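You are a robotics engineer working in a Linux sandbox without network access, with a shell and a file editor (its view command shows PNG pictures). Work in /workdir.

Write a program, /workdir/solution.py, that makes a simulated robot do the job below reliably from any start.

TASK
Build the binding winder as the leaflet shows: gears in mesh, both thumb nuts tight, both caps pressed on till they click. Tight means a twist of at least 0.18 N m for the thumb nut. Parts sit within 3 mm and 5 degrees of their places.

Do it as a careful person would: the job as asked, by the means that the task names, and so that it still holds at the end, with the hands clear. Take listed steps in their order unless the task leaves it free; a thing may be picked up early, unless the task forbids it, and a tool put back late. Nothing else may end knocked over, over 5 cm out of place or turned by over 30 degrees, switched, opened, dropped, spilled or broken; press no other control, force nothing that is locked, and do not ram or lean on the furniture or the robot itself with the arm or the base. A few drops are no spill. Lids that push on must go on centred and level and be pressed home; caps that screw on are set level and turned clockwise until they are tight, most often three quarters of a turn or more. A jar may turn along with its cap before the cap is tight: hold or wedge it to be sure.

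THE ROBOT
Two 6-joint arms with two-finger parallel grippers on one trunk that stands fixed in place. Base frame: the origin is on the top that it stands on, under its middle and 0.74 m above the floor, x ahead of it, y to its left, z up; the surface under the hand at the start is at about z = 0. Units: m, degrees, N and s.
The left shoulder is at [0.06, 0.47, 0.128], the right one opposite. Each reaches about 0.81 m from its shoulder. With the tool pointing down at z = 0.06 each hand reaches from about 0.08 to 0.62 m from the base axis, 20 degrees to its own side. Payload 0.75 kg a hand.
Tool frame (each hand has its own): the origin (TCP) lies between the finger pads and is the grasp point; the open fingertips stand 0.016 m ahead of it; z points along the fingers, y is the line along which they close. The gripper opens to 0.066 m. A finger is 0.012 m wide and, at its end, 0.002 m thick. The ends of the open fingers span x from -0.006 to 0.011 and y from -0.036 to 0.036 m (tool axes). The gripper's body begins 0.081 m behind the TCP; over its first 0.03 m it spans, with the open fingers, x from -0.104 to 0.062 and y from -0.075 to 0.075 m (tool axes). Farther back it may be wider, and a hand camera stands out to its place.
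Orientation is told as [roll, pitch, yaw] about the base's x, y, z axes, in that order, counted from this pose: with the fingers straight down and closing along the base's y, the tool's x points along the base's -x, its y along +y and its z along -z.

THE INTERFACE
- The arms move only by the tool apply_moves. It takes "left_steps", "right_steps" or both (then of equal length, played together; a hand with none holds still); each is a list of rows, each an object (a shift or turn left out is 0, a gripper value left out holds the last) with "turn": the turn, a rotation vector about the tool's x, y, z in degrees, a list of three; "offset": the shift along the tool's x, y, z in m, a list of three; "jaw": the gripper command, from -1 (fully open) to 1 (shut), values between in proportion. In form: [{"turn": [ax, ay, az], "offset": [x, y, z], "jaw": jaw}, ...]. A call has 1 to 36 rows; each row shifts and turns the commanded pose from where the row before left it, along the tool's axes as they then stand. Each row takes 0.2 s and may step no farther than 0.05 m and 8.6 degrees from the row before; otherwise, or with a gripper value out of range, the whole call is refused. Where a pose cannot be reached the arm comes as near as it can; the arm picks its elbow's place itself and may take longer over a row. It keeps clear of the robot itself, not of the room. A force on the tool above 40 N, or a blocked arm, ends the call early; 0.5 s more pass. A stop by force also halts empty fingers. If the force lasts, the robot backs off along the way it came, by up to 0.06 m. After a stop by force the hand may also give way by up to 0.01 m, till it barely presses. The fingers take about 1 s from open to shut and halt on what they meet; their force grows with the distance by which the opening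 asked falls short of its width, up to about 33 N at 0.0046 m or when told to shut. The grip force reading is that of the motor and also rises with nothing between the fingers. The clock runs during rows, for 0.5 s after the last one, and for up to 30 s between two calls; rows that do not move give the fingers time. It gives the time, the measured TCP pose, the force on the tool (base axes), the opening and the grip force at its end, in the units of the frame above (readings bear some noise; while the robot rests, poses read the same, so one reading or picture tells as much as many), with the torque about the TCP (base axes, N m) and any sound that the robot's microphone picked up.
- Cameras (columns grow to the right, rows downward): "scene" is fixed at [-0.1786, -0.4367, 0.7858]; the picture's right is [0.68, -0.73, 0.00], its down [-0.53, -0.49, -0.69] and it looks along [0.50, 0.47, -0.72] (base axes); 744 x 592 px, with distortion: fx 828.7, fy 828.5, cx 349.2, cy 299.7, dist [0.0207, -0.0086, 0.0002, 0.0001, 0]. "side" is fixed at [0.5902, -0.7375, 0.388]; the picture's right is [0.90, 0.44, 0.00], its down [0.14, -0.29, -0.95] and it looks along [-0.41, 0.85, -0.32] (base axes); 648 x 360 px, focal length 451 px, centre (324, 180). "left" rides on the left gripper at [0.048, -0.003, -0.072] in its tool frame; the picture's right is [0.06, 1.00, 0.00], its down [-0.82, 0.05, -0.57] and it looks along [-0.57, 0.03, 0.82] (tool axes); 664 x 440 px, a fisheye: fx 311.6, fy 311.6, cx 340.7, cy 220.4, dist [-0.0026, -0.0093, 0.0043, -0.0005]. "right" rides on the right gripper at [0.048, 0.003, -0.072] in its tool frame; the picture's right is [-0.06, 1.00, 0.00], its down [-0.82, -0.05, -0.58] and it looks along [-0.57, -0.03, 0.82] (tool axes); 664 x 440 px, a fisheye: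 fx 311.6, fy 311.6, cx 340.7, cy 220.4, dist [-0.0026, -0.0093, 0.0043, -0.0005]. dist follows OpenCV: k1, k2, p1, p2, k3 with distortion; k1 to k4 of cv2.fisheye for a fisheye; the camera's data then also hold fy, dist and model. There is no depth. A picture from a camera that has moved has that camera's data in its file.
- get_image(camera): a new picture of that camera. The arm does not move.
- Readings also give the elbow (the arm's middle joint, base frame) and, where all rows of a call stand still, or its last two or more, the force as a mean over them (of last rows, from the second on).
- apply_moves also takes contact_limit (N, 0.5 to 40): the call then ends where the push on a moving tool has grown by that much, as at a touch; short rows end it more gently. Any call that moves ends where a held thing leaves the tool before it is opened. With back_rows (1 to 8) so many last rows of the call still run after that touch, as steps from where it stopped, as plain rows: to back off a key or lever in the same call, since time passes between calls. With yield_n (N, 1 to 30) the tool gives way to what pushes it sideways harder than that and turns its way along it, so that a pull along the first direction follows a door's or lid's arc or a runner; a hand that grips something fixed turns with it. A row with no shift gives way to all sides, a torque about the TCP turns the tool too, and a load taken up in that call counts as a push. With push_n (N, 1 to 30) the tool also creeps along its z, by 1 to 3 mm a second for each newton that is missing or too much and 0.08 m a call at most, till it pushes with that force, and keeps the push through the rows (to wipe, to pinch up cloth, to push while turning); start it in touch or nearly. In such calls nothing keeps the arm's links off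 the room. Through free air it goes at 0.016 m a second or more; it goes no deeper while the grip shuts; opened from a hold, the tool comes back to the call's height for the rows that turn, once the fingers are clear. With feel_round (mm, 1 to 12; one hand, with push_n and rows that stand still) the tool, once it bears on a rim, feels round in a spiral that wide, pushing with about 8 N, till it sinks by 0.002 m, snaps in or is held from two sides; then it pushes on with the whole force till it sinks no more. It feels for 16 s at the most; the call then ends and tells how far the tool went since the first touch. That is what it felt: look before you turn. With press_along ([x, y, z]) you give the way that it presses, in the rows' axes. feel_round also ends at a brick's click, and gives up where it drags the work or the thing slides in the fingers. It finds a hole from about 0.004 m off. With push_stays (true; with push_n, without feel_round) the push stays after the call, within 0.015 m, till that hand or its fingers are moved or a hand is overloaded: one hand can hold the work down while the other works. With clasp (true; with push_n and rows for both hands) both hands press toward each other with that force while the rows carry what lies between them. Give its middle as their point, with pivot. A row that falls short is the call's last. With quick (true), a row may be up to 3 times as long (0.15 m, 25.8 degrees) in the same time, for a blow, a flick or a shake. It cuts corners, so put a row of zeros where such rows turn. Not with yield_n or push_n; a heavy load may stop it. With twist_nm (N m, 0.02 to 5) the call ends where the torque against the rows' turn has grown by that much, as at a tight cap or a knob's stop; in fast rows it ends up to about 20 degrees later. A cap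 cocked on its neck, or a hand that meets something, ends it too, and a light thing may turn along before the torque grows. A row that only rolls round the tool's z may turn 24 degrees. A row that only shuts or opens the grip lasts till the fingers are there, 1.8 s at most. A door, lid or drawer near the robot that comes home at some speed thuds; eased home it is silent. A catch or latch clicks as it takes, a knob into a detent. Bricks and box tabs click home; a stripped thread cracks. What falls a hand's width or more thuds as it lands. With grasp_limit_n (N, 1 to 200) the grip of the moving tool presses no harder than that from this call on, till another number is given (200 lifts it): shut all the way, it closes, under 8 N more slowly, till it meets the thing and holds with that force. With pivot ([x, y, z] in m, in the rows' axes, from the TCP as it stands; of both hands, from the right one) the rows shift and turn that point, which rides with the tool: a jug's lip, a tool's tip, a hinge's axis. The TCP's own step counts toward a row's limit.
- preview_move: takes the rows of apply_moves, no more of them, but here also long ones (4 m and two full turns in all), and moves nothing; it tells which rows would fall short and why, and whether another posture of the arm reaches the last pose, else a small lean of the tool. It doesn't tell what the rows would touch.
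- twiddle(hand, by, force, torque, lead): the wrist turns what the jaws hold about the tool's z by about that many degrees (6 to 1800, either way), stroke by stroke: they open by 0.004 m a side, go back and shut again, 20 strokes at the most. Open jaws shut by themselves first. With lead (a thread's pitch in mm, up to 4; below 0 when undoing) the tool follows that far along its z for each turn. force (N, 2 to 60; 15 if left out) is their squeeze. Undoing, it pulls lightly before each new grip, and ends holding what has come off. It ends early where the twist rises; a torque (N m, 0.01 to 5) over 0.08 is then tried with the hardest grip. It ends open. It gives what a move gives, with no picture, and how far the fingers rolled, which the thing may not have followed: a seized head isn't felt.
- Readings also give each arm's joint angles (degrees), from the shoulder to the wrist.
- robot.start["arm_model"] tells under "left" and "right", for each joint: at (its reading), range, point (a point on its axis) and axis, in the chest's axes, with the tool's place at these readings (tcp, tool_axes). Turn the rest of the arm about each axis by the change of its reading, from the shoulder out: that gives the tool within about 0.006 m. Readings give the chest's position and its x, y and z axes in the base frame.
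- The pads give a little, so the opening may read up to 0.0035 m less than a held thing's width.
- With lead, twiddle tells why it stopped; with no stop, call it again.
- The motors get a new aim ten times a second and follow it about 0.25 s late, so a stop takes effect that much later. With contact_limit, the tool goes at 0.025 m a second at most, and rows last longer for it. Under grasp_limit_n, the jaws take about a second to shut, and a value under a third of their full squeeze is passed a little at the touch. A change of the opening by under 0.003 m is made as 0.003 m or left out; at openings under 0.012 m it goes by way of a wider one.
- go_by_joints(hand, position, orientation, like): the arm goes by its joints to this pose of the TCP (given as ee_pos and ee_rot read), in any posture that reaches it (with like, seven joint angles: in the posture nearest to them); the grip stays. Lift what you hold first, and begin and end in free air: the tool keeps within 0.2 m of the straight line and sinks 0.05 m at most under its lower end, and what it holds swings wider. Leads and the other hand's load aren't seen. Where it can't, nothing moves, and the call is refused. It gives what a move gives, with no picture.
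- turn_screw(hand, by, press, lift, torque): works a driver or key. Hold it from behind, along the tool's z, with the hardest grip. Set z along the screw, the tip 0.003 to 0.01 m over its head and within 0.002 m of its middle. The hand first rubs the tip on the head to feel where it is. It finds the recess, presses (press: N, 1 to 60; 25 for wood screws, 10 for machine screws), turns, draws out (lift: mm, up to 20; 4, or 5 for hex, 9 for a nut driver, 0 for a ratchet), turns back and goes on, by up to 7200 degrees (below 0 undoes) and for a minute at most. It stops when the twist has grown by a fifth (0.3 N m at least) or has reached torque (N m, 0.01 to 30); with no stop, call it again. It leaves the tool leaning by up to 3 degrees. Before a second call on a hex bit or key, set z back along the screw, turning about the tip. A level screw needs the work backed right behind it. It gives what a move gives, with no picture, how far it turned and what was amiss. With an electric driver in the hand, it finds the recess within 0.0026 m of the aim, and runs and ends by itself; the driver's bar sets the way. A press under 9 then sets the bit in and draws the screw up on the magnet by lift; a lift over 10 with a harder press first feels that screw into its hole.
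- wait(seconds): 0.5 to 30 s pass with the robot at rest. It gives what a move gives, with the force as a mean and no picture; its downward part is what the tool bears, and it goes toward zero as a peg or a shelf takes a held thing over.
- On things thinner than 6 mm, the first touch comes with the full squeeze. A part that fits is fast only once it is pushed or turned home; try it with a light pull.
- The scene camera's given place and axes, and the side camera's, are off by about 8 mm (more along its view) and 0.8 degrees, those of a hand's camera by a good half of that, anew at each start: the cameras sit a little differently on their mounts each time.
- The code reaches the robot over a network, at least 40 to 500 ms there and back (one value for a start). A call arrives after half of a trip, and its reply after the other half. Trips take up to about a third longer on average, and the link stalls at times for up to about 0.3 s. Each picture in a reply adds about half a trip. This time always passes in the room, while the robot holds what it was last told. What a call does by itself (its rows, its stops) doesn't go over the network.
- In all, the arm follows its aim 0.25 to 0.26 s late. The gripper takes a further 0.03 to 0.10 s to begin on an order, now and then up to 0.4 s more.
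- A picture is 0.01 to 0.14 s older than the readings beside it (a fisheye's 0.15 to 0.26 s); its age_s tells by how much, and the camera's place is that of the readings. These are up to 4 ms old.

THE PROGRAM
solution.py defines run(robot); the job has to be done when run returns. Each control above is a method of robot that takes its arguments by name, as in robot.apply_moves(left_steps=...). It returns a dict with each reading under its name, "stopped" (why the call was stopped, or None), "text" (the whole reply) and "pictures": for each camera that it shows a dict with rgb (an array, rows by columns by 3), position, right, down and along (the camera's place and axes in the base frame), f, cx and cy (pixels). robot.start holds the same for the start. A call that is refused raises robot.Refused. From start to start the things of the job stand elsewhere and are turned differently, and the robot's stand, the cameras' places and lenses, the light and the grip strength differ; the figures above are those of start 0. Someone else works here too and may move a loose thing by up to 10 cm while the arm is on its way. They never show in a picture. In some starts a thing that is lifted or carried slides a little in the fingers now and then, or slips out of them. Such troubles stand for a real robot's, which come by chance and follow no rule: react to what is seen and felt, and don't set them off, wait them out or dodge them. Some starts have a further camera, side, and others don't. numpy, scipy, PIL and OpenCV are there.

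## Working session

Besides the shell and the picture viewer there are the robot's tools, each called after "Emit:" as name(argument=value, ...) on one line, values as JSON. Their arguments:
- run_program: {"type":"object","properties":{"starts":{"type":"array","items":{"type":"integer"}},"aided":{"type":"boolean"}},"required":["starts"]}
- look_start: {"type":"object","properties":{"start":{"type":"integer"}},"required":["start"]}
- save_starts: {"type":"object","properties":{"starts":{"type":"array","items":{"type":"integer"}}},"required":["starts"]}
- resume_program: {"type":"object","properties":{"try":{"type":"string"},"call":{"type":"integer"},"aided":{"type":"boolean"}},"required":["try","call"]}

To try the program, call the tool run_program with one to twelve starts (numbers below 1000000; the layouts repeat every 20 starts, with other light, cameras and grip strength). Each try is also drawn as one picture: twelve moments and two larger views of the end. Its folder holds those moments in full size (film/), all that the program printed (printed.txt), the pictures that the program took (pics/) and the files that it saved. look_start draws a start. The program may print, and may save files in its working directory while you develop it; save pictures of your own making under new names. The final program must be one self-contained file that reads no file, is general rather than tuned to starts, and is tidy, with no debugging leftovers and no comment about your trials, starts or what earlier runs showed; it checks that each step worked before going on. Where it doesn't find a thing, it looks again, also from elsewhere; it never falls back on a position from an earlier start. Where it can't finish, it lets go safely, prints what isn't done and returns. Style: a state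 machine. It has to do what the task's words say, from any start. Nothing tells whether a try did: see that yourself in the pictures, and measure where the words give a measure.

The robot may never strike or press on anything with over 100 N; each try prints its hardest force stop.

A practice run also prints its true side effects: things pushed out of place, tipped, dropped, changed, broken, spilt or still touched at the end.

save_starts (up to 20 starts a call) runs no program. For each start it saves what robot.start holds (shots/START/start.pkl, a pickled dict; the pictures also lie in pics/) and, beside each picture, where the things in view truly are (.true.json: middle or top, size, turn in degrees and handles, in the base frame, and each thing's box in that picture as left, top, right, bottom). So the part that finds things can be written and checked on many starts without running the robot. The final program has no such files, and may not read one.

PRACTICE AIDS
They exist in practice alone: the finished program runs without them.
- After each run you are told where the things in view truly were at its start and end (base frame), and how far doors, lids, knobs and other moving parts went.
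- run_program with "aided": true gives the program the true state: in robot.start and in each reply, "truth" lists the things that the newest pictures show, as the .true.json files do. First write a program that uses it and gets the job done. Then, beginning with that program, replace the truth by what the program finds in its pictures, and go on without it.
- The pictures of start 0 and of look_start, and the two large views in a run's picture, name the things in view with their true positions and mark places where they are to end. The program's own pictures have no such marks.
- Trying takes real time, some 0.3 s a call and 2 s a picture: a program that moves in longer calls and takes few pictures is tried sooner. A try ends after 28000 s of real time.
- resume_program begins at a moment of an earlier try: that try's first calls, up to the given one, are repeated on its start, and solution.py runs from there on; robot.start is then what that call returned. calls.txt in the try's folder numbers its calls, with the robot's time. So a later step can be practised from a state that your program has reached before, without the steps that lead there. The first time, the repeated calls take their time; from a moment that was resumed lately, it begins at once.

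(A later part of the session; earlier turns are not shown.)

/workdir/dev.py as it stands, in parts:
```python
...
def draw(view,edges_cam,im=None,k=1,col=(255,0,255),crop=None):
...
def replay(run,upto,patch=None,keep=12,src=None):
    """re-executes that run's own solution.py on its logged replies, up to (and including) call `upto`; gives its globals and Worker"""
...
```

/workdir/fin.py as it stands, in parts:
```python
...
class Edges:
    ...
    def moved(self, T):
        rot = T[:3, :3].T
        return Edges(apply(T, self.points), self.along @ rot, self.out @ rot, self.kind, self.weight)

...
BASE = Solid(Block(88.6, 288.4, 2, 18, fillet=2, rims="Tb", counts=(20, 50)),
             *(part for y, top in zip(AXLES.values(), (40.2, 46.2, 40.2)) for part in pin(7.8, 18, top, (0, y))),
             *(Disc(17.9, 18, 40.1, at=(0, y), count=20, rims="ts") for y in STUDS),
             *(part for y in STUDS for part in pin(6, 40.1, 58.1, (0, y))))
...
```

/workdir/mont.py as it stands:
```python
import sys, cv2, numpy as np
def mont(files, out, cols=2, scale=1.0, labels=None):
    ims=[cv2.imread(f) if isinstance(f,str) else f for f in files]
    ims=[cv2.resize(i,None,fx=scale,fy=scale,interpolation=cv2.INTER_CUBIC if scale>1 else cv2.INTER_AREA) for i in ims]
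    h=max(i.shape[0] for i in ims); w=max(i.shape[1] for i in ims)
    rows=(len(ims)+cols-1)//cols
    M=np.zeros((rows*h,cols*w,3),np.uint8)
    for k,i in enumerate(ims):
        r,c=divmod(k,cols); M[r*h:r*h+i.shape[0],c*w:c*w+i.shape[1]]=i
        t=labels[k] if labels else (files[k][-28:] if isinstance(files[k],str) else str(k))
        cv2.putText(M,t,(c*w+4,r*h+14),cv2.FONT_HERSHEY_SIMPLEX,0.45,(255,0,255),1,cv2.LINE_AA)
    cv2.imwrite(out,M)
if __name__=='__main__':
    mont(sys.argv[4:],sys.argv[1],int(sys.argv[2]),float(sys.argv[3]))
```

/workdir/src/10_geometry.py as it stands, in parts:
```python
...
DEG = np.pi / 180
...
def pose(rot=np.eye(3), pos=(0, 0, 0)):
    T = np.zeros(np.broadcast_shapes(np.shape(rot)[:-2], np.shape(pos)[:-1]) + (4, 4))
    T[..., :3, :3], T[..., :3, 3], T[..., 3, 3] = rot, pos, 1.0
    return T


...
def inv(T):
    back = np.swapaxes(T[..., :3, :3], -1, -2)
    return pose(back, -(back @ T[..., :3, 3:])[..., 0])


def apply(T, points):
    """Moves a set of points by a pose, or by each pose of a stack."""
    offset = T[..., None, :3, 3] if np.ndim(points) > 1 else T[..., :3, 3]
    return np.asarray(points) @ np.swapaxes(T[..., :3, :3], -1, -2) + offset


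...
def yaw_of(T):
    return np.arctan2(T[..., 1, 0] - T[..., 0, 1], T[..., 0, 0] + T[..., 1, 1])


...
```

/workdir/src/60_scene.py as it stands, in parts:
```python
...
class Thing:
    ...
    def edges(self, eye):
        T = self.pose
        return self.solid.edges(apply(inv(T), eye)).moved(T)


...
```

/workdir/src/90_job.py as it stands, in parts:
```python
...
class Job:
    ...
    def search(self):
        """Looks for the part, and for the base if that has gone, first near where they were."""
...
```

```bash
cd /workdir && cat src/30_view.py src/55_arm.py; cat dv/rec.py dv/dbg.py; cat dev.py
```

```text
# ---------------------------------------------------------------- pictures

class View:
    """One picture with its lens and with the camera's pose in the base frame."""

    def __init__(self, picture):
        self.rgb = cv2.GaussianBlur(np.asarray(picture["rgb"], np.float32), (0, 0), 0.6)
        self.focal = np.array([picture["f"], picture.get("fy", picture["f"])])
        self.centre = np.array([picture["cx"], picture["cy"]])
        self.fisheye = picture.get("model") == "fisheye"
        self.dist = np.asarray(picture.get("dist", np.zeros(5)), float)
        self.pose = frame([picture["right"], picture["down"], picture["along"]], picture["position"])
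        rows, columns = np.indices(self.rgb.shape[:2])
        self.clear = np.zeros(self.rgb.shape[:2], bool)
        self.clear[3:-3, 3:-3] = True
        if self.fisheye:
            self.clear &= np.hypot(columns - self.centre[0], rows - self.centre[1]) < 1.05 * self.focal[0]
        self.free = self.clear.copy()
        self.oriented = False
        self.cast = np.ones(3, np.float32)
        self.cache = {}

    def stretch(self, angle):
        k, a = self.dist, angle * angle
        return 1 + a * (k[0] + a * (k[1] + a * (k[2] + a * k[3])))

    def project(self, points):
        """Pixels of points that are given in the camera's frame."""
        xy, z = points[..., :2], points[..., 2]
        if self.fisheye:
            radius = norm(xy) + 1e-12
            angle = np.minimum(np.arctan2(radius, z), 1.6)
            return self.centre + self.focal * xy * (angle * self.stretch(angle) / radius)[..., None]
        xy = xy / np.maximum(z, 1e-3)[..., None]
        square = np.minimum(dot(xy, xy), 1.0)[..., None]
        return self.centre + self.focal * xy * (1 + square * (self.dist[0] + square * self.dist[1]))

    def pixels(self, points):
        """Pixels of points that are given in the base frame."""
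        return self.project(apply(inv(self.pose), points))

    def rays(self, pixels):
        """Lines of sight in the camera's frame."""
        xy = (np.asarray(pixels, float) - self.centre) / self.focal
        bent = norm(xy) + 1e-12
        angle = bent
        for _ in range(4):
            angle = bent / (self.stretch(angle) if self.fisheye else
                            1 + angle ** 2 * (self.dist[0] + angle ** 2 * self.dist[1]))
        angle = angle if self.fisheye else np.arctan(angle)
        return np.concatenate([xy * (np.sin(angle) / bent)[..., None], np.cos(angle)[..., None]], -1)

    def on_level(self, pixels, z):
        """Where the lines of sight meet the level z."""
        rays = self.rays(pixels) @ self.pose[:3, :3].T
        return self.pose[:3, 3] + rays * ((z - self.pose[2, 3]) / np.minimum(rays[..., 2], -1e-3))[..., None]

    @staticmethod
    def sample(image, pixels):
        flat = np.float32(pixels).reshape(-1, 2)
        padded = np.pad(flat, ((0, -len(flat) % 256 + 256), (0, 0))).reshape(-1, 256, 2)
        values = cv2.remap(image, padded, None, cv2.INTER_LINEAR, borderMode=cv2.BORDER_REPLICATE)
        return values.reshape((-1,) + image.shape[2:])[:len(flat)].reshape(pixels.shape[:-1] + image.shape[2:])

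    @staticmethod
    def within(mask, pixels):
        column = np.clip(np.rint(pixels[..., 0]), 0, mask.shape[1] - 1).astype(int)
        row = np.clip(np.rint(pixels[..., 1]), 0, mask.shape[0] - 1).astype(int)
        return mask[row, column]

    def trace(self, edges):
        """Pixels and outward unit normals of edges that are given in the camera's frame."""
        pixels = self.project(edges.points)
        along = unit(self.project(edges.points + 1e-4 * edges.along) - pixels)
        normals = along[..., ::-1] * (1, -1)
        flip = dot(normals, self.project(edges.points + 1e-4 * edges.out) - pixels) < 0
        return pixels, np.where(flip[..., None], -normals, normals)

    def slopes(self, blur):
        """The colours' slopes along columns and rows, scaled so that a step gives its height."""
        if blur not in self.cache:
            smooth = cv2.GaussianBlur(np.log(self.rgb + 25), (0, 0), blur) * (0.3 * blur)
            self.cache[blur] = [cv2.Sobel(smooth, -1, 1, 0), cv2.Sobel(smooth, -1, 0, 1)]
        return self.cache[blur]

    def edginess(self):
        if "edges" not in self.cache:
            across, down = self.slopes(1)
            self.cache["edges"] = cv2.GaussianBlur(np.tanh(np.hypot(norm(across), norm(down)) / 0.25), (0, 0), 1.0)
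        return self.cache["edges"]

    def paint(self, name):
        """How much each pixel looks like a paint, from 0 to 1."""
        if name not in self.cache:
            red, green, blue = np.moveaxis(self.rgb / self.cast + 8, 2, 0)
            light = green / np.percentile(green[self.free], 70)
            tint = np.maximum(np.abs(np.log(red / green)), np.abs(np.log(blue / green)))
            tests = {"red": (ramp(red / green, 1.4, 1.7), ramp(blue / green, 0.6, 0.8)),
                     "yellow": (ramp(blue / green, 0.68, 0.5), ramp(red / green, 1.65, 1.45)),
                     "green": (ramp(green / red, 1.15, 1.35), ramp(green / blue, 1.0, 1.15)),
                     "black": (ramp(light, 0.75, 0.55), ramp(tint, 0.45, 0.3)),
                     "white": (ramp(light, 0.5, 0.7), ramp(tint, 0.33, 0.2))}[name]
            self.cache[name] = np.float32(np.minimum(*tests))
        return self.cache[name]

    def match(self, edges, poses, blur):
        """Scores a model's edges at each of many poses, all near the first, in the camera's frame."""
        normals = self.trace(edges.moved(poses[0]))[1]
        pixels = self.project(apply(poses, edges.points))
        across, down = (self.sample(slope, pixels) for slope in self.slopes(blur))
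        step = across * normals[:, :1] + down * normals[:, 1:]
        askew = norm(across * normals[:, 1:] - down * normals[:, :1])
        height = np.where(edges.kind == Edges.DARK, step.mean(2) * 1.7, norm(step)) - askew
        seen = self.within(self.free, pixels) * edges.weight
        return (np.tanh(height / 0.4) * seen).sum(1) / (seen.sum(1) + 0.15 * len(edges) + 1e-9)

    def probe(self, pixels, normals, kind, reach):
        """Looks across each edge; gives the offsets and merits of the best few marks on that line."""
        step = 0.5 if reach <= 8 else 1.0
        offsets = np.arange(-reach - 4 * step, reach + 4.1 * step, step)
        line = pixels[:, None] + offsets[:, None] * normals[:, None]
        aside = (normals[:, ::-1] * (1, -1))[:, None]
        profile = sum(self.sample(self.rgb, line + k * aside) for k in (-1, 0, 1)) / 3 + 25
        profile /= profile.mean((1, 2), keepdims=True)
        slope = (profile[:, 4:-2] - profile[:, 2:-4]) / (2 * step)
        grey = profile.mean(2)
        dip = np.minimum(grey[:, :-6], grey[:, 6:]) * 0.5 + (grey[:, :-6] + grey[:, 6:]) * 0.25 - grey[:, 3:-3]
        strength = np.choose(kind[:, None], [norm(slope) / 0.06, dip / 0.012, slope.mean(2) / 0.04])
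        left, middle, right = strength[:, :-2], strength[:, 1:-1], strength[:, 2:]
        peak = np.where((middle > left) & (middle >= right) & (middle > 0.25), middle, 0.0)
        peak[(kind[:, None] == Edges.LINE) & (peak > 12)] = 0.0
        best = np.argsort(-peak, 1)[:, :4]
        left, middle, right, peak = (np.take_along_axis(a, best, 1) for a in (left, middle, right, peak))
        fine = 0.5 * (left - right) / np.minimum(left + right - 2 * middle, -1e-9)
        return offsets[4:-4][best] + step * np.clip(fine, -1, 1), peak ** 2 / (1 + peak ** 2) * (1 + peak) ** 0.25


class Fit:
    """A pose found by laying a model's edges on the pictures' edges."""

    def __init__(self, sights, start, prior, reaches=(8, 4, 2), centre=None):
        """`sights` pairs each view with the camera's pose and with a function that gives the model's edges for
        an eye. The pose is drawn towards `centre` as hard as the information matrix `prior` says."""
        self.pose = start
        centre = start if centre is None else centre
        for reach in reaches:
            marks = [self.collect(view, camera, source, reach) for view, camera, source in sights]
            for scale in np.geomspace(0.7 * reach, max(0.25 * reach, 0.6), 5):
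                self.information, push = prior.copy(), prior @ nudge_of(inv(self.pose) @ centre)
                for mark in marks:
                    slope, miss, weight = self.compare(*mark, scale)[:3]
                    weight = weight / max(0.8, 0.5 * scale) ** 2
                    self.information += (slope * weight[:, None]).T @ slope
                    push += slope.T @ (weight * miss)
                self.pose = self.pose @ nudge(np.linalg.solve(self.information, push))
        _, self.miss, _, self.merit = map(np.concatenate, zip(*(self.compare(*mark, 0.8) for mark in marks)))
        self.edges = Edges.join([mark[2] for mark in marks])
        self.hits = (np.abs(self.miss) < 1.0) & (self.merit > 0.15)
        self.count = len(self.hits)
        self.share = self.hits.sum() / max(self.count, 1)

    def collect(self, view, camera, source, reach):
        relative = inv(camera) @ self.pose
        edges = source(inv(relative)[:3, 3])
        pixels, normals = view.trace(edges.moved(relative))
        washed_out = (edges.kind == Edges.LINE) & (view.sample(view.rgb, pixels).min(-1) > 249)
        keep = view.within(view.free, pixels) & ~washed_out
        edges, pixels, normals = edges[keep], pixels[keep], normals[keep]
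        offsets, merits = view.probe(pixels, normals, edges.kind, reach)
        return view, camera, edges, normals, dot(pixels, normals)[:, None] + offsets, merits

    def compare(self, view, camera, edges, normals, marks, merits, scale):
        relative = inv(camera) @ self.pose
        points = apply(relative, edges.points)
        place = dot(view.project(points), normals)
        misses = marks - place[:, None]
        best = np.argmax(merits / (1 + (misses / scale) ** 2), 1)[:, None]
        miss, merit = (np.take_along_axis(a, best, 1)[:, 0] for a in (misses, merits))
        weight = edges.weight * np.minimum(merit, 1.0) / (1 + (miss / scale) ** 2) ** 2
        shift = np.stack([dot(view.project(points + 1e-5 * axis), normals) - place
                          for axis in relative[:3, :3].T], 1) / 1e-5
        return np.c_[np.cross(edges.points, shift), shift], miss, weight, merit

# ---------------------------------------------------------------- arms

class Arm:
    """Moves one arm by true poses, leading each joint's aim by as much as friction holds that joint back."""
    LEAD = np.array([0.12, 0.75, 0.3, 0.15, 0.15, 0.15]) * DEG
    SLACK = np.array([0.01, 0.02, 0.02, 0.04, 0.04, 0.1]) * DEG
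    SHOULDER, ELBOW, WRIST = 1, 2, [3, 4, 5]
    SHOULDER_SPRING, ELBOW_SPRING = 265, 227
    WAIST_STOP = 76 * DEG

    def __init__(self, robot, side):
        start = robot.start
        self.robot, self.side = robot, side
        self.chain = Chain(start["arm_model"][side], frame(start["chest axes"], start["chest position"]))
        self.calibration = Calibration(self.chain)
        self.roll_sign = np.sign(self.chain.axes[5] @ self.chain.tool[:3, 2])
        self.shut = self.clicked = False
        self.note(start)
        self.aim, self.aim_known = self.q, True
        self.sag = np.array([0, -0.2, 0, 0, 0, 0]) * DEG
        self.mount = self.told_mount = inv(self.read) @ View(start["pictures"][side]).pose
        self.pictures, self.cast = 1, np.ones(3, np.float32)
        self.load = None

    def note(self, reply):
        rot = Rotation.from_euler("xyz", reply[f"{self.side}_ee_rot"], degrees=True).as_matrix()
        self.read = pose(rot @ FINGERS_DOWN, reply[f"{self.side}_ee_pos"])
        self.q = self.chain.inverse(self.read)
        self.gap = reply[f"{self.side}_finger_gap"]
        self.twist = -self.read[:3, 2] @ reply[f"{self.side}_torque"]
        self.clicked |= any(sound in str(reply.get("heard")) for sound in ("snap", "click"))
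        self.reply = reply  # say(
        if reply.get("heard"): say("HEARD", reply["heard"])

    @property
    def tool(self):
        return self.calibration.tool(self.q)

    pose = tool

    def room(self, poses):
        """How far the joints stay from their ends, and the arm from being stretched, from the trunk and from swinging
        its elbow out beyond its foot, where a wall may be; an angle, below zero where the arm may not go."""
        q = self.calibration.joints(poses)
        shoulder, elbow = self.chain.points[1:3]
        swung = apply(self.chain.links(q + self.calibration.x[:6])[1], elbow)
        inboard = (abs(shoulder[1]) + 15 * MM - np.abs(swung[..., 1])) / (100 * MM)
        margins = self.chain.room(q) - 3 * DEG, q[..., 2] - 27 * DEG, 3 * (self.WAIST_STOP - np.abs(q[..., 0])), inboard
        return np.nan_to_num(np.min(margins, 0), nan=-1.0)

    def allows(self, poses, slack=2 * DEG):
        """Whether the arm may pass through these poses; out of a bad place it may go by any way that is no worse."""
        return self.room(poses).min() > min(self.room(self.tool), 0) - slack

    def rows(self, aims):
        """The rows that take the aim through these joint angles."""
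        commands = self.chain.forward(np.vstack([self.aim, aims]))
        rows = []
        for a, b in zip(commands, commands[1:]):
            size = nudge_of(inv(a) @ b)
            pieces = between(a, b, np.linspace(0, 1, 2 + int(max(norm(size[:3]) / (8.4 * DEG), norm(size[3:]) / 0.049))))
            rows += [{"turn": (x[:3] / DEG).tolist(), "offset": x[3:].tolist()}
                     for x in nudge_of(inv(pieces[:-1]) @ pieces[1:])]
        return rows

    def play(self, rows, **limits):
        """Plays rows; gives the reason if they were stopped."""
        for first in range(0, len(rows), 36):
            reply = self.robot.apply_moves(**{f"{self.side}_steps": rows[first:first + 36]}, **limits)
            self.note(reply)
            stopped = reply["stopped"] or next((key for key in reply if "out of reach" in key), None)
            if stopped:
                self.aim, self.aim_known = self.q, False
                return stopped
        return None

    def follow(self, path, gap=None, free=True):
        """Goes through joint angles, a row for each. Moves through free air teach it how the joints sag."""
        q, aim, way, aims = self.q, self.q + self.sag, np.zeros(6), []
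        rate = np.where(np.abs(path[-1] - q) > 2 * DEG, 0.8, 0.5)
        for target in path:
            moving = np.abs(target - q) > self.SLACK
            way = np.where(moving, np.sign(target - q), way)
            aim = np.where(moving, target + self.sag + way * self.LEAD, aim)
            q = np.where(moving, target, q)
            aims.append(aim)
        rows = self.rows(aims)
        if gap is not None:
            rows[0]["jaw"], self.shut = self.jaw(gap), gap == 0
        stopped = self.play(rows + [{}])
        if stopped:
            raise Stopped(f"the {self.side} hand was stopped: {stopped}")
        self.aim = aim
< truncated lines 277-309 >
...] * np.linspace(0, 1, 13)
        steps = shift(rises[..., None] * UP) @ poses[:, None]
        able = np.cumprod(self.room(steps)[:, 1:] > -DEG, 1)
        return steps[np.arange(len(poses)), able.sum(1)]

    def go(self, poses, **how):
        if not self.allows(poses, 2.5 * DEG):
            raise Trouble(f"the {self.side} hand cannot reach that far")
        self.follow(self.calibration.joints(poses), **how)

    def move(self, goal, pace=15 * MM, **how):
        self.go(self.line(self.tool, goal, pace), **how)

    def slopes(self, point):
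        """How a point that rides with the tool shifts, and how the tool's yaw turns, for each joint."""
        varied = self.calibration.tool(self.q + 1e-5 * np.eye(6))
        shifts = apply(varied, point) - apply(self.tool, point)
        return np.c_[shifts, turn_of(varied[:, :3, :3] @ self.tool[:3, :3].T)[:, 2]].T / 1e-5

    def trim(self, joints, changes, **how):
        """Moves a few joints, by a row for each of the changes, while friction keeps the others where they are."""
        steps = np.zeros((len(changes), 6))
        steps[:, joints] = changes
        self.follow(self.q + steps, **how)

    def sink(self, point, depth, **how):
        """Lowers a point by the shoulder alone, which keeps it on a known line."""
        self.trim(self.SHOULDER, np.linspace(0.2, 1, 5) * -depth / self.slopes(point)[2, self.SHOULDER], **how)

    def sinking_way(self, point):
        way = self.slopes(point)[:3, self.SHOULDER]
        return -way / way[2]

    def bear(self, point, force):
        """Presses a point straight down by winding up the shoulder, and the elbow where its friction would give."""
        joints = [self.SHOULDER, self.ELBOW]
        torques = -self.slopes(point)[2, joints] * (force, max(force - 5, 0.5))
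        self.trim(joints, np.linspace(0.25, 1, 4)[:, None] * torques / (self.SHOULDER_SPRING, self.ELBOW_SPRING), free=False)

    def relax(self):
        self.follow(self.q[None])

    def settle(self, tool, point=FINGERTIP, sideways=0.5 * MM, upward=1.2 * MM, twist=0.6 * DEG, run_up=DEG):
        """Corrects until a point that rides with the tool has come to its place. The last bit is done by the wrist,
        in one quick step after a run-up, for its joints stick in small steps."""
        for leeway in np.linspace(1, 2, 12):
            miss = apply(tool, point) - apply(self.tool, point)
            askew = turn_of(tool[:3, :3] @ self.tool[:3, :3].T)
            say("   settle", miss / MM, askew / DEG)
            if miss[2] < -6 * MM and norm(miss[:2]) > 2.5 * MM * leeway:
                self.move(shift(-UP * miss[2]) @ tool, pace=2 * MM)
            elif norm(askew[:2]) > 1.3 * DEG * leeway or max(norm(miss[:2]), abs(miss[2])) > 4 * MM:
                self.move(tool, pace=2 * MM)
                if apply(self.tool, point)[2] > apply(tool, point)[2] + 7 * MM:
                    raise Trouble(f"something is in the way of the {self.side} hand")
            elif abs(miss[2]) > upward * leeway:
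                self.sink(point, -miss[2])
            elif norm(miss[:2]) > sideways * leeway or abs(askew[2]) > twist * leeway:
                slopes = self.slopes(point)[np.ix_([0, 1, 3], self.WRIST)]
                step = np.linalg.solve(slopes, np.r_[miss[:2], askew[2]])
                step *= norm((slopes * step).T / (sideways, sideways, twist)) > 0.6
                back = -np.sign(step) * run_up * (np.abs(step) < 1.2 * DEG)
                self.trim(self.WRIST, [back, back, step])
            else:
                break

    @property
    def rolled(self):
        return self.roll_sign * self.aim[5]

    def roll(self, angle, step, **limits):
        """Turns the last joint alone, clockwise seen from behind. Tells whether the twist has stopped it."""
        count = int(abs(angle) / step + 0.999) or 1
        stopped = self.play([{"turn": [0, 0, angle / count / DEG]}] * count + [{}], **limits)
        if not stopped:
            self.aim = self.aim + np.eye(6)[5] * self.roll_sign * angle
        elif "torque" not in stopped:
            raise Stopped(f"the {self.side} hand was stopped: {stopped}")
        return bool(stopped)

    @staticmethod
    def jaw(gap):
        return float(np.clip(1 - 2 * gap / WIDE_OPEN, -1, 1))

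    def grip(self, gap):
        self.shut = gap == 0
        self.play([{"jaw": self.jaw(gap)}, {}])

    def holds(self):
        return self.shut and self.gap > 2.5 * MM

    def pause(self):
        self.note(self.robot.wait(seconds=0.5))

    def picture(self):
        """A picture of the hand's camera, with the pose that the calibration expects and the fingers masked."""
        view = View(self.robot.get_image(camera=self.side)["pictures"][self.side])
        self.pictures += 1
        drift = nudge_of(inv(self.told_mount) @ inv(self.read) @ view.pose)
        if norm(drift[3:]) < 1.2 * MM:
            self.told_mount = self.told_mount @ nudge(drift / self.pictures)
        self.q = self.chain.inverse(view.pose @ inv(self.told_mount))
        view.pose, view.cast = self.tool @ self.mount, self.cast
        hidden = np.zeros(view.clear.shape, np.uint8)
        for outline in both_fingers(FINGER_OUTLINE, self.gap):
            points = np.linspace(outline, np.roll(outline, -1, 0), 8, axis=1).reshape(-1, 3)
            cv2.fillPoly(hidden, [np.int32(view.project(apply(inv(self.mount), points)))], 1)
        view.free = view.clear & (cv2.dilate(hidden, np.ones((5, 5), np.uint8)) == 0)
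        return view

    def find_mount(self, picture):
        """Measures how the camera sits on the hand from where it sees the open fingers."""
        view, edges, told = View(picture), finger_edges(self.gap), inv(self.told_mount)
        guesses = shift(lattice(span(10, 1.25), span(10, 1.25), span(18, 2)) * MM) @ told
        guess = guesses[np.argmax(view.match(edges[::2], guesses, 3))]
        fit = Fit([(view, np.eye(4), lambda eye: edges)], guess, stiffness(0.5, 4), centre=told)
        self.mount = inv(fit.pose)
        return fit.share > 0.5


# ======== dev harness
import pickle, time, traceback
np.set_printoptions(precision=2, suppress=True, linewidth=200)
def six(T): x=nudge_of(T); return np.r_[x[:3]/DEG,x[3:]/MM]
def pack(r):
    r=dict(r)
    if r.get('pictures'): r['pictures']={c:dict(p,rgb=cv2.imencode('.png',p['rgb'])[1].tobytes()) for c,p in r['pictures'].items()}
    return r
class Rec:
    def __init__(s,robot):
        s._r=robot;s.start=robot.start;s.Refused=robot.Refused;s.log=[('start',{},pack(robot.start))];s.truth={};s.notes=[];s.t={}
        s.see(robot.start)
    def see(s,r):
        for t in r.get('truth') or []: s.truth[(t['name'],round(t['centre'][1],1) if t['name']=='thumb nut' and 0 else 0)]=t
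        if r.get('truth'): s.last_truth=r['truth']
    def __getattr__(s,name):
        f=getattr(s._r,name)
        def g(**kw):
            t=time.time();r=f(**kw);a=s.t.setdefault(name,[0,0.]);a[0]+=1;a[1]+=time.time()-t
            s.log.append((name,kw,pack(r)));s.see(r)
            if r.get('clock',0)>2300: raise Exception('TOO LONG')
            return r
        return g
    def save(s):
        pickle.dump(dict(log=s.log,notes=s.notes),open('log.pkl','wb'))
        print('calls',{k:(a,round(b)) for k,(a,b) in s.t.items()},'cpu %.0f'%time.process_time())
LINES=[]
def say(*w): LINES.append('%d '%(len(RR.log)-1)+' '.join(('%.1f'%x if isinstance(x,float) else str(np.round(x,1)) if isinstance(x,np.ndarray) else str(x)) for x in w))
def exp(R): Job(R).run()
def run(robot):
    global RR
    RR=R=Rec(robot)
    try: exp(R)
    except Exception: say(traceback.format_exc());print('CRASH',traceback.format_exc()[-300:])
    open('lines.txt','w').write('\n'.join(LINES));R.save()
import glob,pickle,sys,time,json
for _f in sorted(glob.glob('/workdir/src/*.py')): exec(compile(open(_f).read(),_f,'exec'))
from mont import mont
np.set_printoptions(precision=2,suppress=True,linewidth=200)
def rpy2R(r): return Rotation.from_euler('xyz',r,degrees=True).as_matrix()@FINGERS_DOWN
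def six(T): x=nudge_of(T); return np.r_[x[:3]/DEG,x[3:]/MM]
def draw(view,edges_cam,im=None,k=1,col=(255,0,255),crop=None):
    if im is None: im=cv2.resize(view.rgb[...,::-1].astype(np.uint8),None,fx=k,fy=k,interpolation=cv2.INTER_CUBIC)
    px,n=view.trace(edges_cam)
    for p,q in zip(px,n):
        if not view.within(view.clear,p): continue
        t=q[::-1]*(1,-1)*0.5
        a=((p+.5-t)*k-.5)*16;b=((p+.5+t)*k-.5)*16
        cv2.line(im,tuple(a.astype(int)),tuple(b.astype(int)),col if view.within(view.free,p) else (120,120,120),1,cv2.LINE_AA,4)
    return im
def plot(series,w=600,h=330,title=''):
    im=np.full((h,w,3),255,np.uint8);A=np.vstack([np.c_[x,y] for x,y in series]);lo=A.min(0);hi=A.max(0)+1e-9
    for (x,y),c in zip(series,[(200,0,0),(0,0,220),(0,150,0),(0,0,0),(200,0,200),(0,160,200)]*9):
        P=np.int32(np.c_[40+(np.array(x)-lo[0])/(hi[0]-lo[0])*(w-50),h-20-(np.array(y)-lo[1])/(hi[1]-lo[1])*(h-40)])
        cv2.polylines(im,[P],False,c,1,cv2.LINE_AA);[cv2.circle(im,tuple(map(int,p)),2,c,-1) for p in P]
    for t,p in((f'{hi[1]:.2f}',(0,28)),(f'{lo[1]:.2f}',(0,h-20)),(f'{lo[0]:.2f}',(40,h-4)),(f'{hi[0]:.2f}',(w-60,h-4)),(title,(200,12))):cv2.putText(im,t,p,0,.42,(0,0,0),1,cv2.LINE_AA)
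    return im
def load(run):
    f=glob.glob(f'/workdir/runs/{run}*/log.pkl') if not str(run).startswith('/') else [run]
    D=pickle.load(open(f[0],'rb'))
    return D
def unpack(r):
    r=dict(r)
    if r.get('pictures'): r['pictures']={c:dict(p,rgb=cv2.imdecode(np.frombuffer(p['rgb'],np.uint8),1)) for c,p in r['pictures'].items()}
    return r
def readpose(r,side): return pose(rpy2R(r[side+'_ee_rot']),r[side+'_ee_pos'])
def joint_log(D,side):
    st=D['log'][0][2];ch=Chain(st['arm_model'][side],frame(st['chest axes'],st['chest position']));C=readpose(st,side);out=[]
    for i,(n,kw,r) in enumerate(D['log']):
        if n=='apply_moves' and side+'_steps' in kw:
            for row in kw[side+'_steps']: C=C@pose(turn(np.array(row.get('turn',[0,0,0]))*DEG),row.get('offset',[0,0,0]))
            out.append((i,len(kw[side+'_steps']),ch.inverse(C)/DEG,ch.inverse(readpose(r,side))/DEG,r))
    return out
class Halt(BaseException): pass
def replay(run,upto,patch=None,keep=12,src=None):
    """re-executes that run's own solution.py on its logged replies, up to (and including) call `upto`; gives its globals and Worker"""
    import gc,os
    folder=glob.glob(f'/workdir/runs/{run}*')[0];D=pickle.load(open(folder+'/log.pkl','rb'));G={'__name__':'old'}
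    exec(compile(open(src or folder+'/solution.py').read(),'old','exec'),G);G['pack']=lambda r:r
    class Rb:
        class Refused(Exception):pass
        start=unpack(D['log'][0][2]);i=0
        def __getattr__(s,n):
            def f(**kw):
                s.i+=1
                if s.i>upto or s.i>=len(D['log']): raise Halt
                assert D['log'][s.i][0]==n,(s.i,n,D['log'][s.i][0]);return unpack(D['log'][s.i][2])
            return f
    views={};pic=G['Arm'].picture;rb=Rb()
    def picture(a):
        v=pic(a);views[rb.i]=v
        if len(views)>keep: views.pop(min(views))
        return v
    G['Arm'].picture=picture;G['RR']=R=G['Rec'](rb)
    if patch:patch(G)
    J=G.get('Test',G['Job'])(R)
    try:J.run()
    except Halt:pass
    return G,J,views,D
def crop(G,W,v,things,k=3,c=None,w=220,h=147):
    im=None
    for t,col in things: im=draw(v,t.edges(v.pose[:3,3]).moved(inv(v.pose)),im,k,col)
    p=v.pixels(c).astype(int);x=np.clip(p[0]-w//2,0,664-w);y=np.clip(p[1]-h//2,0,440-h);return im[y*k:(y+h)*k,x*k:(x+w)*k]

def tr(D,i,name):
    "newest truth entries of that name at call i"
    for k in range(i,-1,-1):
        T=[t for t in D['log'][k][2].get('truth') or [] if t['name']==name]
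        if T:return [(np.round(np.array(t['centre'])*1000).astype(int).tolist(),t['yaw'],t['tilt']) for t in T]

def snapshot(run,upto,ids,name):
    "saves the scene's poses and some views of a replayed run, for use with newer code"
    G,J,views,D=replay(run,upto,keep=40)
    S=J.scene;poses=[t.pose for t in [S.board]+S.things]
    V={i:dict(pic=D['log'][i][2],pose=v.pose,free=v.free,cast=v.cast,oriented=v.oriented) for i,v in views.items() if ids is None or i in ids}
    pickle.dump((poses,V),open(name,'wb'))
def restore(name):
    poses,V=pickle.load(open(name,'rb'));parts=kit();S=Scene(parts);S.mapped=True
    for t,T in zip([S.board]+S.things,poses):t.put(T)
    views={}
    for i,d in V.items():
        v=View(next(iter(unpack(d['pic'])['pictures'].values())));v.pose,v.free,v.cast,v.oriented=d['pose'],d['free'],d['cast'],d['oriented'];views[i]=v
    return S,parts,views
def say(*w): print(' '.join(('%.1f'%x if isinstance(x,float) else str(np.round(x,1)) if isinstance(x,np.ndarray) else str(x)) for x in w))

def harvest(run,name,states=('search',)):
    "replays a run and saves, for every search, the scene before it, its views and the truth"
    out=[];cur=[]
    def patch(G):
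        search=G['Job'].search;find=G['Finder'].find
        def srch(s):
            cur[:]=[dict(part=s.parts.index(s.part),poses=[t.pose for t in [s.scene.board]+s.scene.things],views=[],last=s.part.pose if s.part.pose is not None else s.part.last_seen)];out.append(cur[0])
            return search(s)
        def fnd(f,part,views,fresh,*a):
            if len(fresh)==1 and cur:
                v=fresh[0];i=len(G['RR'].log)-1;cur[0]['views'].append(dict(i=i,pose=v.pose,free=np.packbits(v.free),cast=v.cast))
            return find(f,part,views,fresh,*a)
        G['Job'].search=srch;G['Finder'].find=fnd
    G,J,views,D=replay(run,9999,patch,keep=1)
    for c in out:
        for v in c['views']:v['pic']=D['log'][v['i']][2]
        c['truth']=[t for v in c['views'] for t in v['pic'].get('truth') or []]
    pickle.dump(out,open(name,'wb'))
def case(c):
    parts=kit();S=Scene(parts);S.mapped=True
    for t,T in zip([S.board]+S.things,c['poses']):t.put(T)
    views=[]
    for d in c['views']:
        v=View(next(iter(unpack(d['pic'])['pictures'].values())));v.pose,v.cast,v.oriented=d['pose'],d['cast'],True;v.free=np.unpackbits(d['free']).reshape(v.free.shape).astype(bool);views.append(v)
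    p=parts[c['part']];p.put(c['last']);p.forget();p.dropped=True
    return S,p,views

def freeze(run,upto,out='dv/state.py'):
    "writes dv/state.py: thaw(robot) gives the Job as it stood when call upto+1 was about to be made"
    import io,base64,zlib
    G,J,views,D=replay(run,upto,keep=1)
    class P(pickle.Pickler):
        def persistent_id(s,o):
            if o is G['RR']: return 'robot'
            if isinstance(o,type) and o.__module__=='old': return o.__name__
    b=io.BytesIO();P(b,2).dump(J)
    open(out,'w').write('''
import base64,zlib,io
STATE=%r
def thaw(robot):
    class U(pickle.Unpickler):
        def persistent_load(s,n): return robot if n=='robot' else globals()[n]
    return U(io.BytesIO(zlib.decompress(base64.b64decode(STATE)))).load()
'''%base64.b64encode(zlib.compress(b.getvalue())).decode())
    return G,J,views,D
```

```bash
cd /workdir && cat ln.sh; grep -n "base 0\.\|TROUBLE\|== " runs/027_start74/lines.txt | sed -n 1,60p | cut -c1-150
```

```text
#!/bin/bash
sed -e 's/  */ /g; s/\[ /[/g; s/\. / /g; s/ \]/]/g; s/\.\]/]/g; s/-0 /0 /g; s/ True$//; s/ {}//' /workdir/runs/$1*/lines.txt | cut -c1-${2:-260}
1:0 == survey None 0.0
49:22 == choose None 47.3
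50:22 == prepare large gear 47.3
51:22 == plan large gear 47.3
53:22 == pick large gear 47.3
61:30 == mount large gear 76.1
81:52 == check large gear 117.1
82:53   base 0.73 367 [-4.8  4.  -0.5] True
85:53 == choose large gear 117.1
86:53 == prepare middle gear 117.1
87:53 == plan middle gear 117.1
89:53 == pick middle gear 117.1
96:62 == mount middle gear 139.8
97:64   base 0.62 146 [ 4.7 -3.7 -3.6] True
99:66   base 0.53 129 [-0.   0.  -0.3] True
107:72   base 0.56 132 [ 0.  0. -0.] True
120:83   base 0.54 128 [0.  0.  0.2] True
126:87   base 0.56 124 [-0.   0.   0.2] True
134:93   base 0.60 124 [-0. -0.  0.] True
145:102   base 0.56 135 [-0.  -0.   0.2] True
152:107   base 0.56 126 [0.  0.  0.1] True
161:114   base 0.59 123 [-0.  -0.   0.1] True
169:120   base 0.62 128 [ 0.  -0.   0.1] True
184:133   base 0.60 125 [0.  0.  0.1] True
192:137 TROUBLE the middle gear does not slip onto its place 
193:137 == recover middle gear 264.1
194:140 == mount middle gear 267.6
195:142   base 0.64 123 [-0.  -0.1  0.1] True
197:144   base 0.63 123 [0.  0.1 0.4] True
253:194 == check middle gear 355.5
256:195 == choose middle gear 355.5
257:195 == prepare small gear 355.5
258:195 == plan small gear 355.5
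260:195 == pick small gear 355.5
261:197   base 0.86 385 [-0.  -0.   0.6] True
270:204 == mount small gear 372.4
271:206   base 0.85 96 [-0.1 -0.5 -0.1] True
297:232 == check small gear 420.2
300:233 == choose small gear 420.2
301:233 == prepare bridge plate 420.2
302:233 == plan bridge plate 420.2
304:233 == pick bridge plate 420.2
315:244 == mount bridge plate 442.2
330:261 == check bridge plate 473.8
333:262 == choose bridge plate 473.8
334:262 == prepare thumb nut 473.8
335:262 == plan thumb nut 473.8
337:262 == pick thumb nut 473.8
342:270 == mount thumb nut 493.0
343:272   base 0.69 104 [-0.3  0.4  0.5] True
353:282 == check thumb nut 514.9
356:283 == fasten thumb nut 514.9
360:294   base 0.66 293 [ 0.2 -0.7 -0. ] True
365:303   base 0.60 291 [-0.1  0.3  0. ] True
370:312   base 0.64 292 [ 0.1 -0.5 -0. ] True
377:323   base 0.62 295 [-0.1  0.4  0.1] True
387:342   base 0.62 294 [-0.2  0.6 -0.2] True
403:371 == check thumb nut 712.6
406:372 == choose thumb nut 712.6
407:372 == prepare thumb nut 712.6
```

```bash
cd /workdir && for d in runs/02[5-7]_start*; do grep -h "  base 0\." $d/lines.txt | awk -v d=$d '{print d, $0}'; done | python3 -c "
import sys,re
for l in sys.stdin:
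    m=re.search(r'base ([\d.]+) (\d+) \[([^\]]*)\]',l)
    v=[float(x) for x in m.group(3).split()]
    if abs(v[0])>1.5 or (v[1]**2+v[2]**2)**.5>2.5: print(l.strip()[:120])
"
```

```text
runs/025_start63 149   base 0.94 47 [ 0.  -8.2  1.2] True
runs/025_start63 151   base 0.86 910 [ 0.1  8.  -1.1] True
runs/025_start63 164   base 0.82 796 [0.2 9.4 0.2] True
runs/025_start63 194   base 0.90 20 [  0.5 -16.1  12. ] True
runs/025_start63 197   base 0.85 526 [ -0.3  16.5 -12.3] True
runs/025_start63 199   base 0.85 26 [ -0.9 -13.5 -11.6] True
runs/025_start63 201   base 0.86 759 [ 0.6 12.8 11.7] True
runs/025_start63 213   base 0.95 19 [-0.1 -9.4  0.2] True
runs/025_start63 215   base 0.92 234 [0.6 8.7 0.7] True
runs/025_start63 226   base 0.96 45 [-0.5 -7.7  0.5] True
runs/025_start63 230   base 0.85 151 [-0.1  8.7 -1.4] True
runs/025_start63 252   base 0.72 535 [-1.5 -3.1  0.6] True
runs/025_start63 262   base 0.64 135 [-0.4  8.6 -1.7] True
runs/025_start63 285   base 0.87 925 [0.1 8.6 1.3] True
runs/025_start63 315   base 0.84 901 [ 0.2  8.9 -1. ] True
runs/025_start63 323   base 0.85 48 [ 0.6 -7.8  0.5] True
runs/025_start63 334   base 0.88 886 [-0.6  7.8 -0.6] True
runs/026_start62 208   base 0.84 58 [ 0.2 -7.3 -1.2] True
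runs/026_start62 215   base 0.91 920 [-0.3  6.6  1.3] True
runs/027_start72 515   base 0.93 40 [ 0.  -2.6  1. ] True
runs/027_start74 53   base 0.73 367 [-4.8  4.  -0.5] True
runs/027_start74 64   base 0.62 146 [ 4.7 -3.7 -3.6] True
runs/027_start76 362   base 0.73 120 [1.3 2.8 0.1] True
runs/027_start76 387   base 0.80 148 [-1.3 -3.   0.8] True
runs/027_start76 433   base 0.74 121 [ 1.1  2.8 -0.5] True
runs/027_start76 442   base 0.79 149 [-1.1 -3.1  0.9] True
runs/027_start86 243   base 0.68 269 [ 1.   2.7 -0.2] True
```

```bash
cd /workdir && sed -n 70,104p runs/027_start74/lines.txt | sed -e 's/  */ /g' | cut -c1-160; sed -n 190,256p runs/027_start74/lines.txt | grep -v settle | sed -e 's/  */ /g' | cut -c1-160; ls runs/027_start74
```

```text
40 settle [0.8 1.1 2. ] [ 0.4 -0.5 0. ]
41 settle [0.6 1.1 1.5] [ 0.3 -0.5 0.1]
42 settle [1.1 1. 1.2] [ 0.3 -0.6 -0. ]
43 settle [-0.4 -0.3 1.1] [-0. -0.3 -0.2]
43 aimed [ 0. 0.3 0.2 0.6 0.7 24.1]
44 bear [-0.1 0.7 20. ]
45 gate 22.2 [-0.4 0.7 0.2 -0.4 -0.5 14.7] PASS
46 lower 14.7 0 [-0.1 -0.4 6.4] [ 7.1 14.7 -0.4]
47 lower 6.4 0 [-0.3 -0.3 0.4] [-1.1 -2.7 2.8]
47 seated [ 0.1 -0.2 0.2 -0.3 -0.3 0.4] False
49 held 0.52 0.39 0.36 p1.0 [-0. -0.5 0.2] [-0.3 0.1 -0.3]
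52 == check large gear 117.1
53 base 0.73 367 [-4.8 4. -0.5] True
53 on pin 0:0.88 22:0.29 p1.0
53 check [ 0. -0.2 0. 0.3 -0.2 -0. ] False
53 == choose large gear 117.1
53 == prepare middle gear 117.1
53 == plan middle gear 117.1
53 left True lean 15.0 at [147. 47.1 0. ] 0.0 yaw -39.1 -68.1
53 == pick middle gear 117.1
56 follow 0.87 1.0 182 [ 0. -0. 0. 0.4 0.2 0.2]
58 follow 0.87 1.0 153 [ 0. -0. 0. -0.2 0.1 -0.1]
58 settle [-2.3 0.7 -0.1] [ 0.3 0.5 -0.1]
59 settle [-0.4 1. -0.2] [ 0.2 0.1 -0.1]
60 grip 18.2
62 held 0.85 0.79 p1.0 [-0. 0.2 -0.1] [ 0.1 -0.5 -0. ]
62 == mount middle gear 139.8
64 base 0.62 146 [ 4.7 -3.7 -3.6] True
64 held 0.86 0.80 p1.0 [ 0.1 -0.3 -0.1] [ 0. -0. -0.2]
66 base 0.53 129 [-0. 0. -0.3] True
66 held 0.86 0.79 p1.0 [ 0. 0. -0.] [-0. 0. 0.]
66 settle [-0.1 -1.2 0.4] [-0. -0.2 0. ]
67 settle [-0.1 0.1 0.5] [ 0.2 -0.1 0. ]
67 aimed [-0.2 -0. -0. 0.5 -0.2 30.7]
68 bear [ 0.1 -0.4 28.6]
136 aimed [-0.3 0.3 -0.1 -0.1 -2.1 32.5]
137 gate 28.2 [-0.2 0.5 -0.1 0.5 -2.2 28.6] MISS
137 TROUBLE the middle gear does not slip onto its place 
137 == recover middle gear 264.1
140 == mount middle gear 267.6
142 base 0.64 123 [-0. -0.1 0.1] True
142 held 0.86 0.81 p1.0 [ 0.1 0.1 -0.1] [-0. -0. 0.]
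144 base 0.63 123 [0. 0.1 0.4] True
144 held 0.86 0.81 p1.0 [-0.1 -0. -0.1] [ 0. 0. -0.]
146 aimed [-0.1 0.3 -0.1 -0.1 -0. 30.3]
147 bear [ 0.3 -0.2 28.8]
148 bear [ 0. -0.2 28.8]
149 gate 28.2 [-0.1 0.4 -0.1 -0. -0.1 28.8] MISS
151 held 0.86 0.81 p1.0 [ 0. 0. -0.] [ 0. -0. 0.]
153 aimed [-0.1 -0.1 0.1 0.2 -0.4 30.8]
154 bear [ 0.3 -0.5 28.7]
155 bear [ 0.2 -0.4 28.7]
156 gate 28.2 [-0.1 -0.1 0.1 0.1 -0.4 28.7] MISS
158 held 0.86 0.81 p1.0 [ 0. -0. -0.1] [-0. 0. 0.]
160 aimed [-0.4 -0.3 -0.1 1.1 -0.2 30.9]
161 bear [ 1.6 -0.4 28.3]
162 bear [ 1.7 -0.4 28.3]
163 gate 28.2 [-0.3 -0.3 -0.1 1.6 -0.4 28.3] MISS
165 held 0.87 0.83 p1.0 [ 0. 0.2 -0.1] [ 0.1 -0. 0. ]
166 aimed [ 0.3 0.2 0.1 -0.1 0.2 31. ]
167 bear [ 0.3 0.2 28.4]
168 bear [ 0.3 0.2 28.4]
169 gate 28.2 [ 0.4 0.3 0.1 0.3 0.2 28.4] MISS
171 held 0.86 0.81 p1.0 [-0.1 0.1 -0.1] [0. 0. 0.]
171 aimed [ 0.1 0.2 -0.2 0.5 -1.1 30.3]
172 bear [ 1.1 -1.2 28.6]
173 bear [ 1.1 -1.2 28.6]
174 gate 28.2 [ 0.2 0.3 -0.3 0.9 -1. 28.6] MISS
176 held 0.86 0.81 p1.0 [ 0.1 -0. -0. ] [-0. -0. -0.]
179 aimed [ 0.5 -0.4 0.2 0.9 1.1 31.9]
180 bear [-0.2 1.3 27.1]
181 gate 28.2 [ 0.9 0.1 0. -0.6 0.9 25.2] PASS
182 lower 10.2 0 [0. 0.3 2.7] [ 7.7 -14.8 1.2]
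183 lower 2.7 0 [-0.1 0.6 1. ] [0.3 0.8 2.4]
184 lower 1.0 4 [-0.5 1.2 -1.8] [-4.3 3.8 -0.5]
185 meshing [ 0.1 0.2 -0. -0.6 0.8 13.1]
186 bear [-1. 0.6 8.8]
187 gate 10.0 [ 0.3 0.6 0. -0.9 0.6 6.1] PASS
188 lower 6.1 0 [-0.2 0.5 1.7] [ 6.2 -11.7 0.3]
189 lower 1.7 0 [-0.1 0.5 0.6] [ 6. -12.1 3.6]
189 seated [ 0.1 0. -0. -0.3 0.5 0.6] False
191 held 0.82 0.77 p1.0 [ 0. -0.5 -0.1] [-0.1 -0. -0.1]
194 == check middle gear 355.5
195 on pin 0:0.82 10:0.39 28:0.20 p1.0
195 check [-0.2 -0.3 -0.3 0.1 0.3 0. ] False
195 == choose middle gear 355.5
calls.txt
film
film.png
lines.txt
log.pkl
pics
printed.txt
solution.py
```

```bash
cd /workdir && cat > t.py <<'E'
from dev import *
hist={}
def patch(G):
    tb=G['Scene'].track_base
    def f(s,view):
        was=s.base.pose.copy();tb(s,view);hist[len(G['RR'].log)-1]=(was,s.base.pose.copy(),view)
    G['Scene'].track_base=f
G,J,views,D=replay('027_start74',200,patch,keep=1)
ims=[]
for i,(was,now,v) in hist.items():
    print(i,np.round(now[:2,3]*1000,1),round(yaw_of(now)/DEG,1),v.oriented)
for i in (52,53,64,66):
    if i not in hist: continue
    was,now,v=hist[i];im=None
    for T,col in ((was,(255,0,255)),(now,(0,255,255))):
        im=draw(v,BASE.edges(apply(inv(T),v.pose[:3,3])).moved(inv(v.pose)@T),im,1,col)
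    ims.append(im)
while len(ims)<4: ims.append(ims[0]*0)
cv2.imwrite('o.png',np.vstack([np.hstack(ims[:2]),np.hstack(ims[2:4])]))
E
python3 t.py | tail -42
```

```text
3 [312.4  39. ] 0.6 True
5 [311.8  39.4] 0.6 True
7 [311.3  38.8] 0.5 True
9 [311.3  38.8] 0.5 True
11 [311.9  39.1] 0.5 True
14 [312.5  39.1] 0.7 True
16 [311.5  38.6] 0.7 True
18 [311.5  39.1] 0.9 True
20 [311.5  39.1] 0.9 True
22 [312.5  39.1] 0.6 True
24 [299.   52.4] 0.5 True
26 [299.   52.4] 0.5 True
30 [299.   52.4] 0.5 True
32 [298.6  52.3] 0.6 True
34 [298.5  52.2] 0.6 True
49 [298.8  52.6] 0.5 True
53 [302.8  52.1] -4.3 True
56 [302.8  52.1] -4.3 True
58 [302.8  52.1] -4.3 True
62 [302.8  52.1] -4.3 True
64 [298.8  48.8] 0.4 True
66 [298.8  48.5] 0.4 True
72 [298.9  48.5] 0.4 True
83 [298.9  48.7] 0.4 True
87 [298.9  48.9] 0.4 True
93 [298.9  48.9] 0.4 True
102 [298.9  49.1] 0.4 True
107 [298.9  49.1] 0.4 True
114 [298.9  49.2] 0.4 True
120 [298.9  49.3] 0.4 True
133 [298.9  49.5] 0.4 True
142 [298.8  49.6] 0.4 True
144 [298.9  50. ] 0.4 True
151 [298.9  50.1] 0.4 True
158 [299.   50.4] 0.4 True
165 [298.9  50.8] 0.4 True
171 [298.8  51.3] 0.4 True
176 [298.8  51.6] 0.4 True
191 [298.9  51.9] 0.4 True
195 [298.7  51.8] 0.4 True
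197 [298.7  52.4] 0.4 True
199 [298.8  52.6] 0.4 True
```

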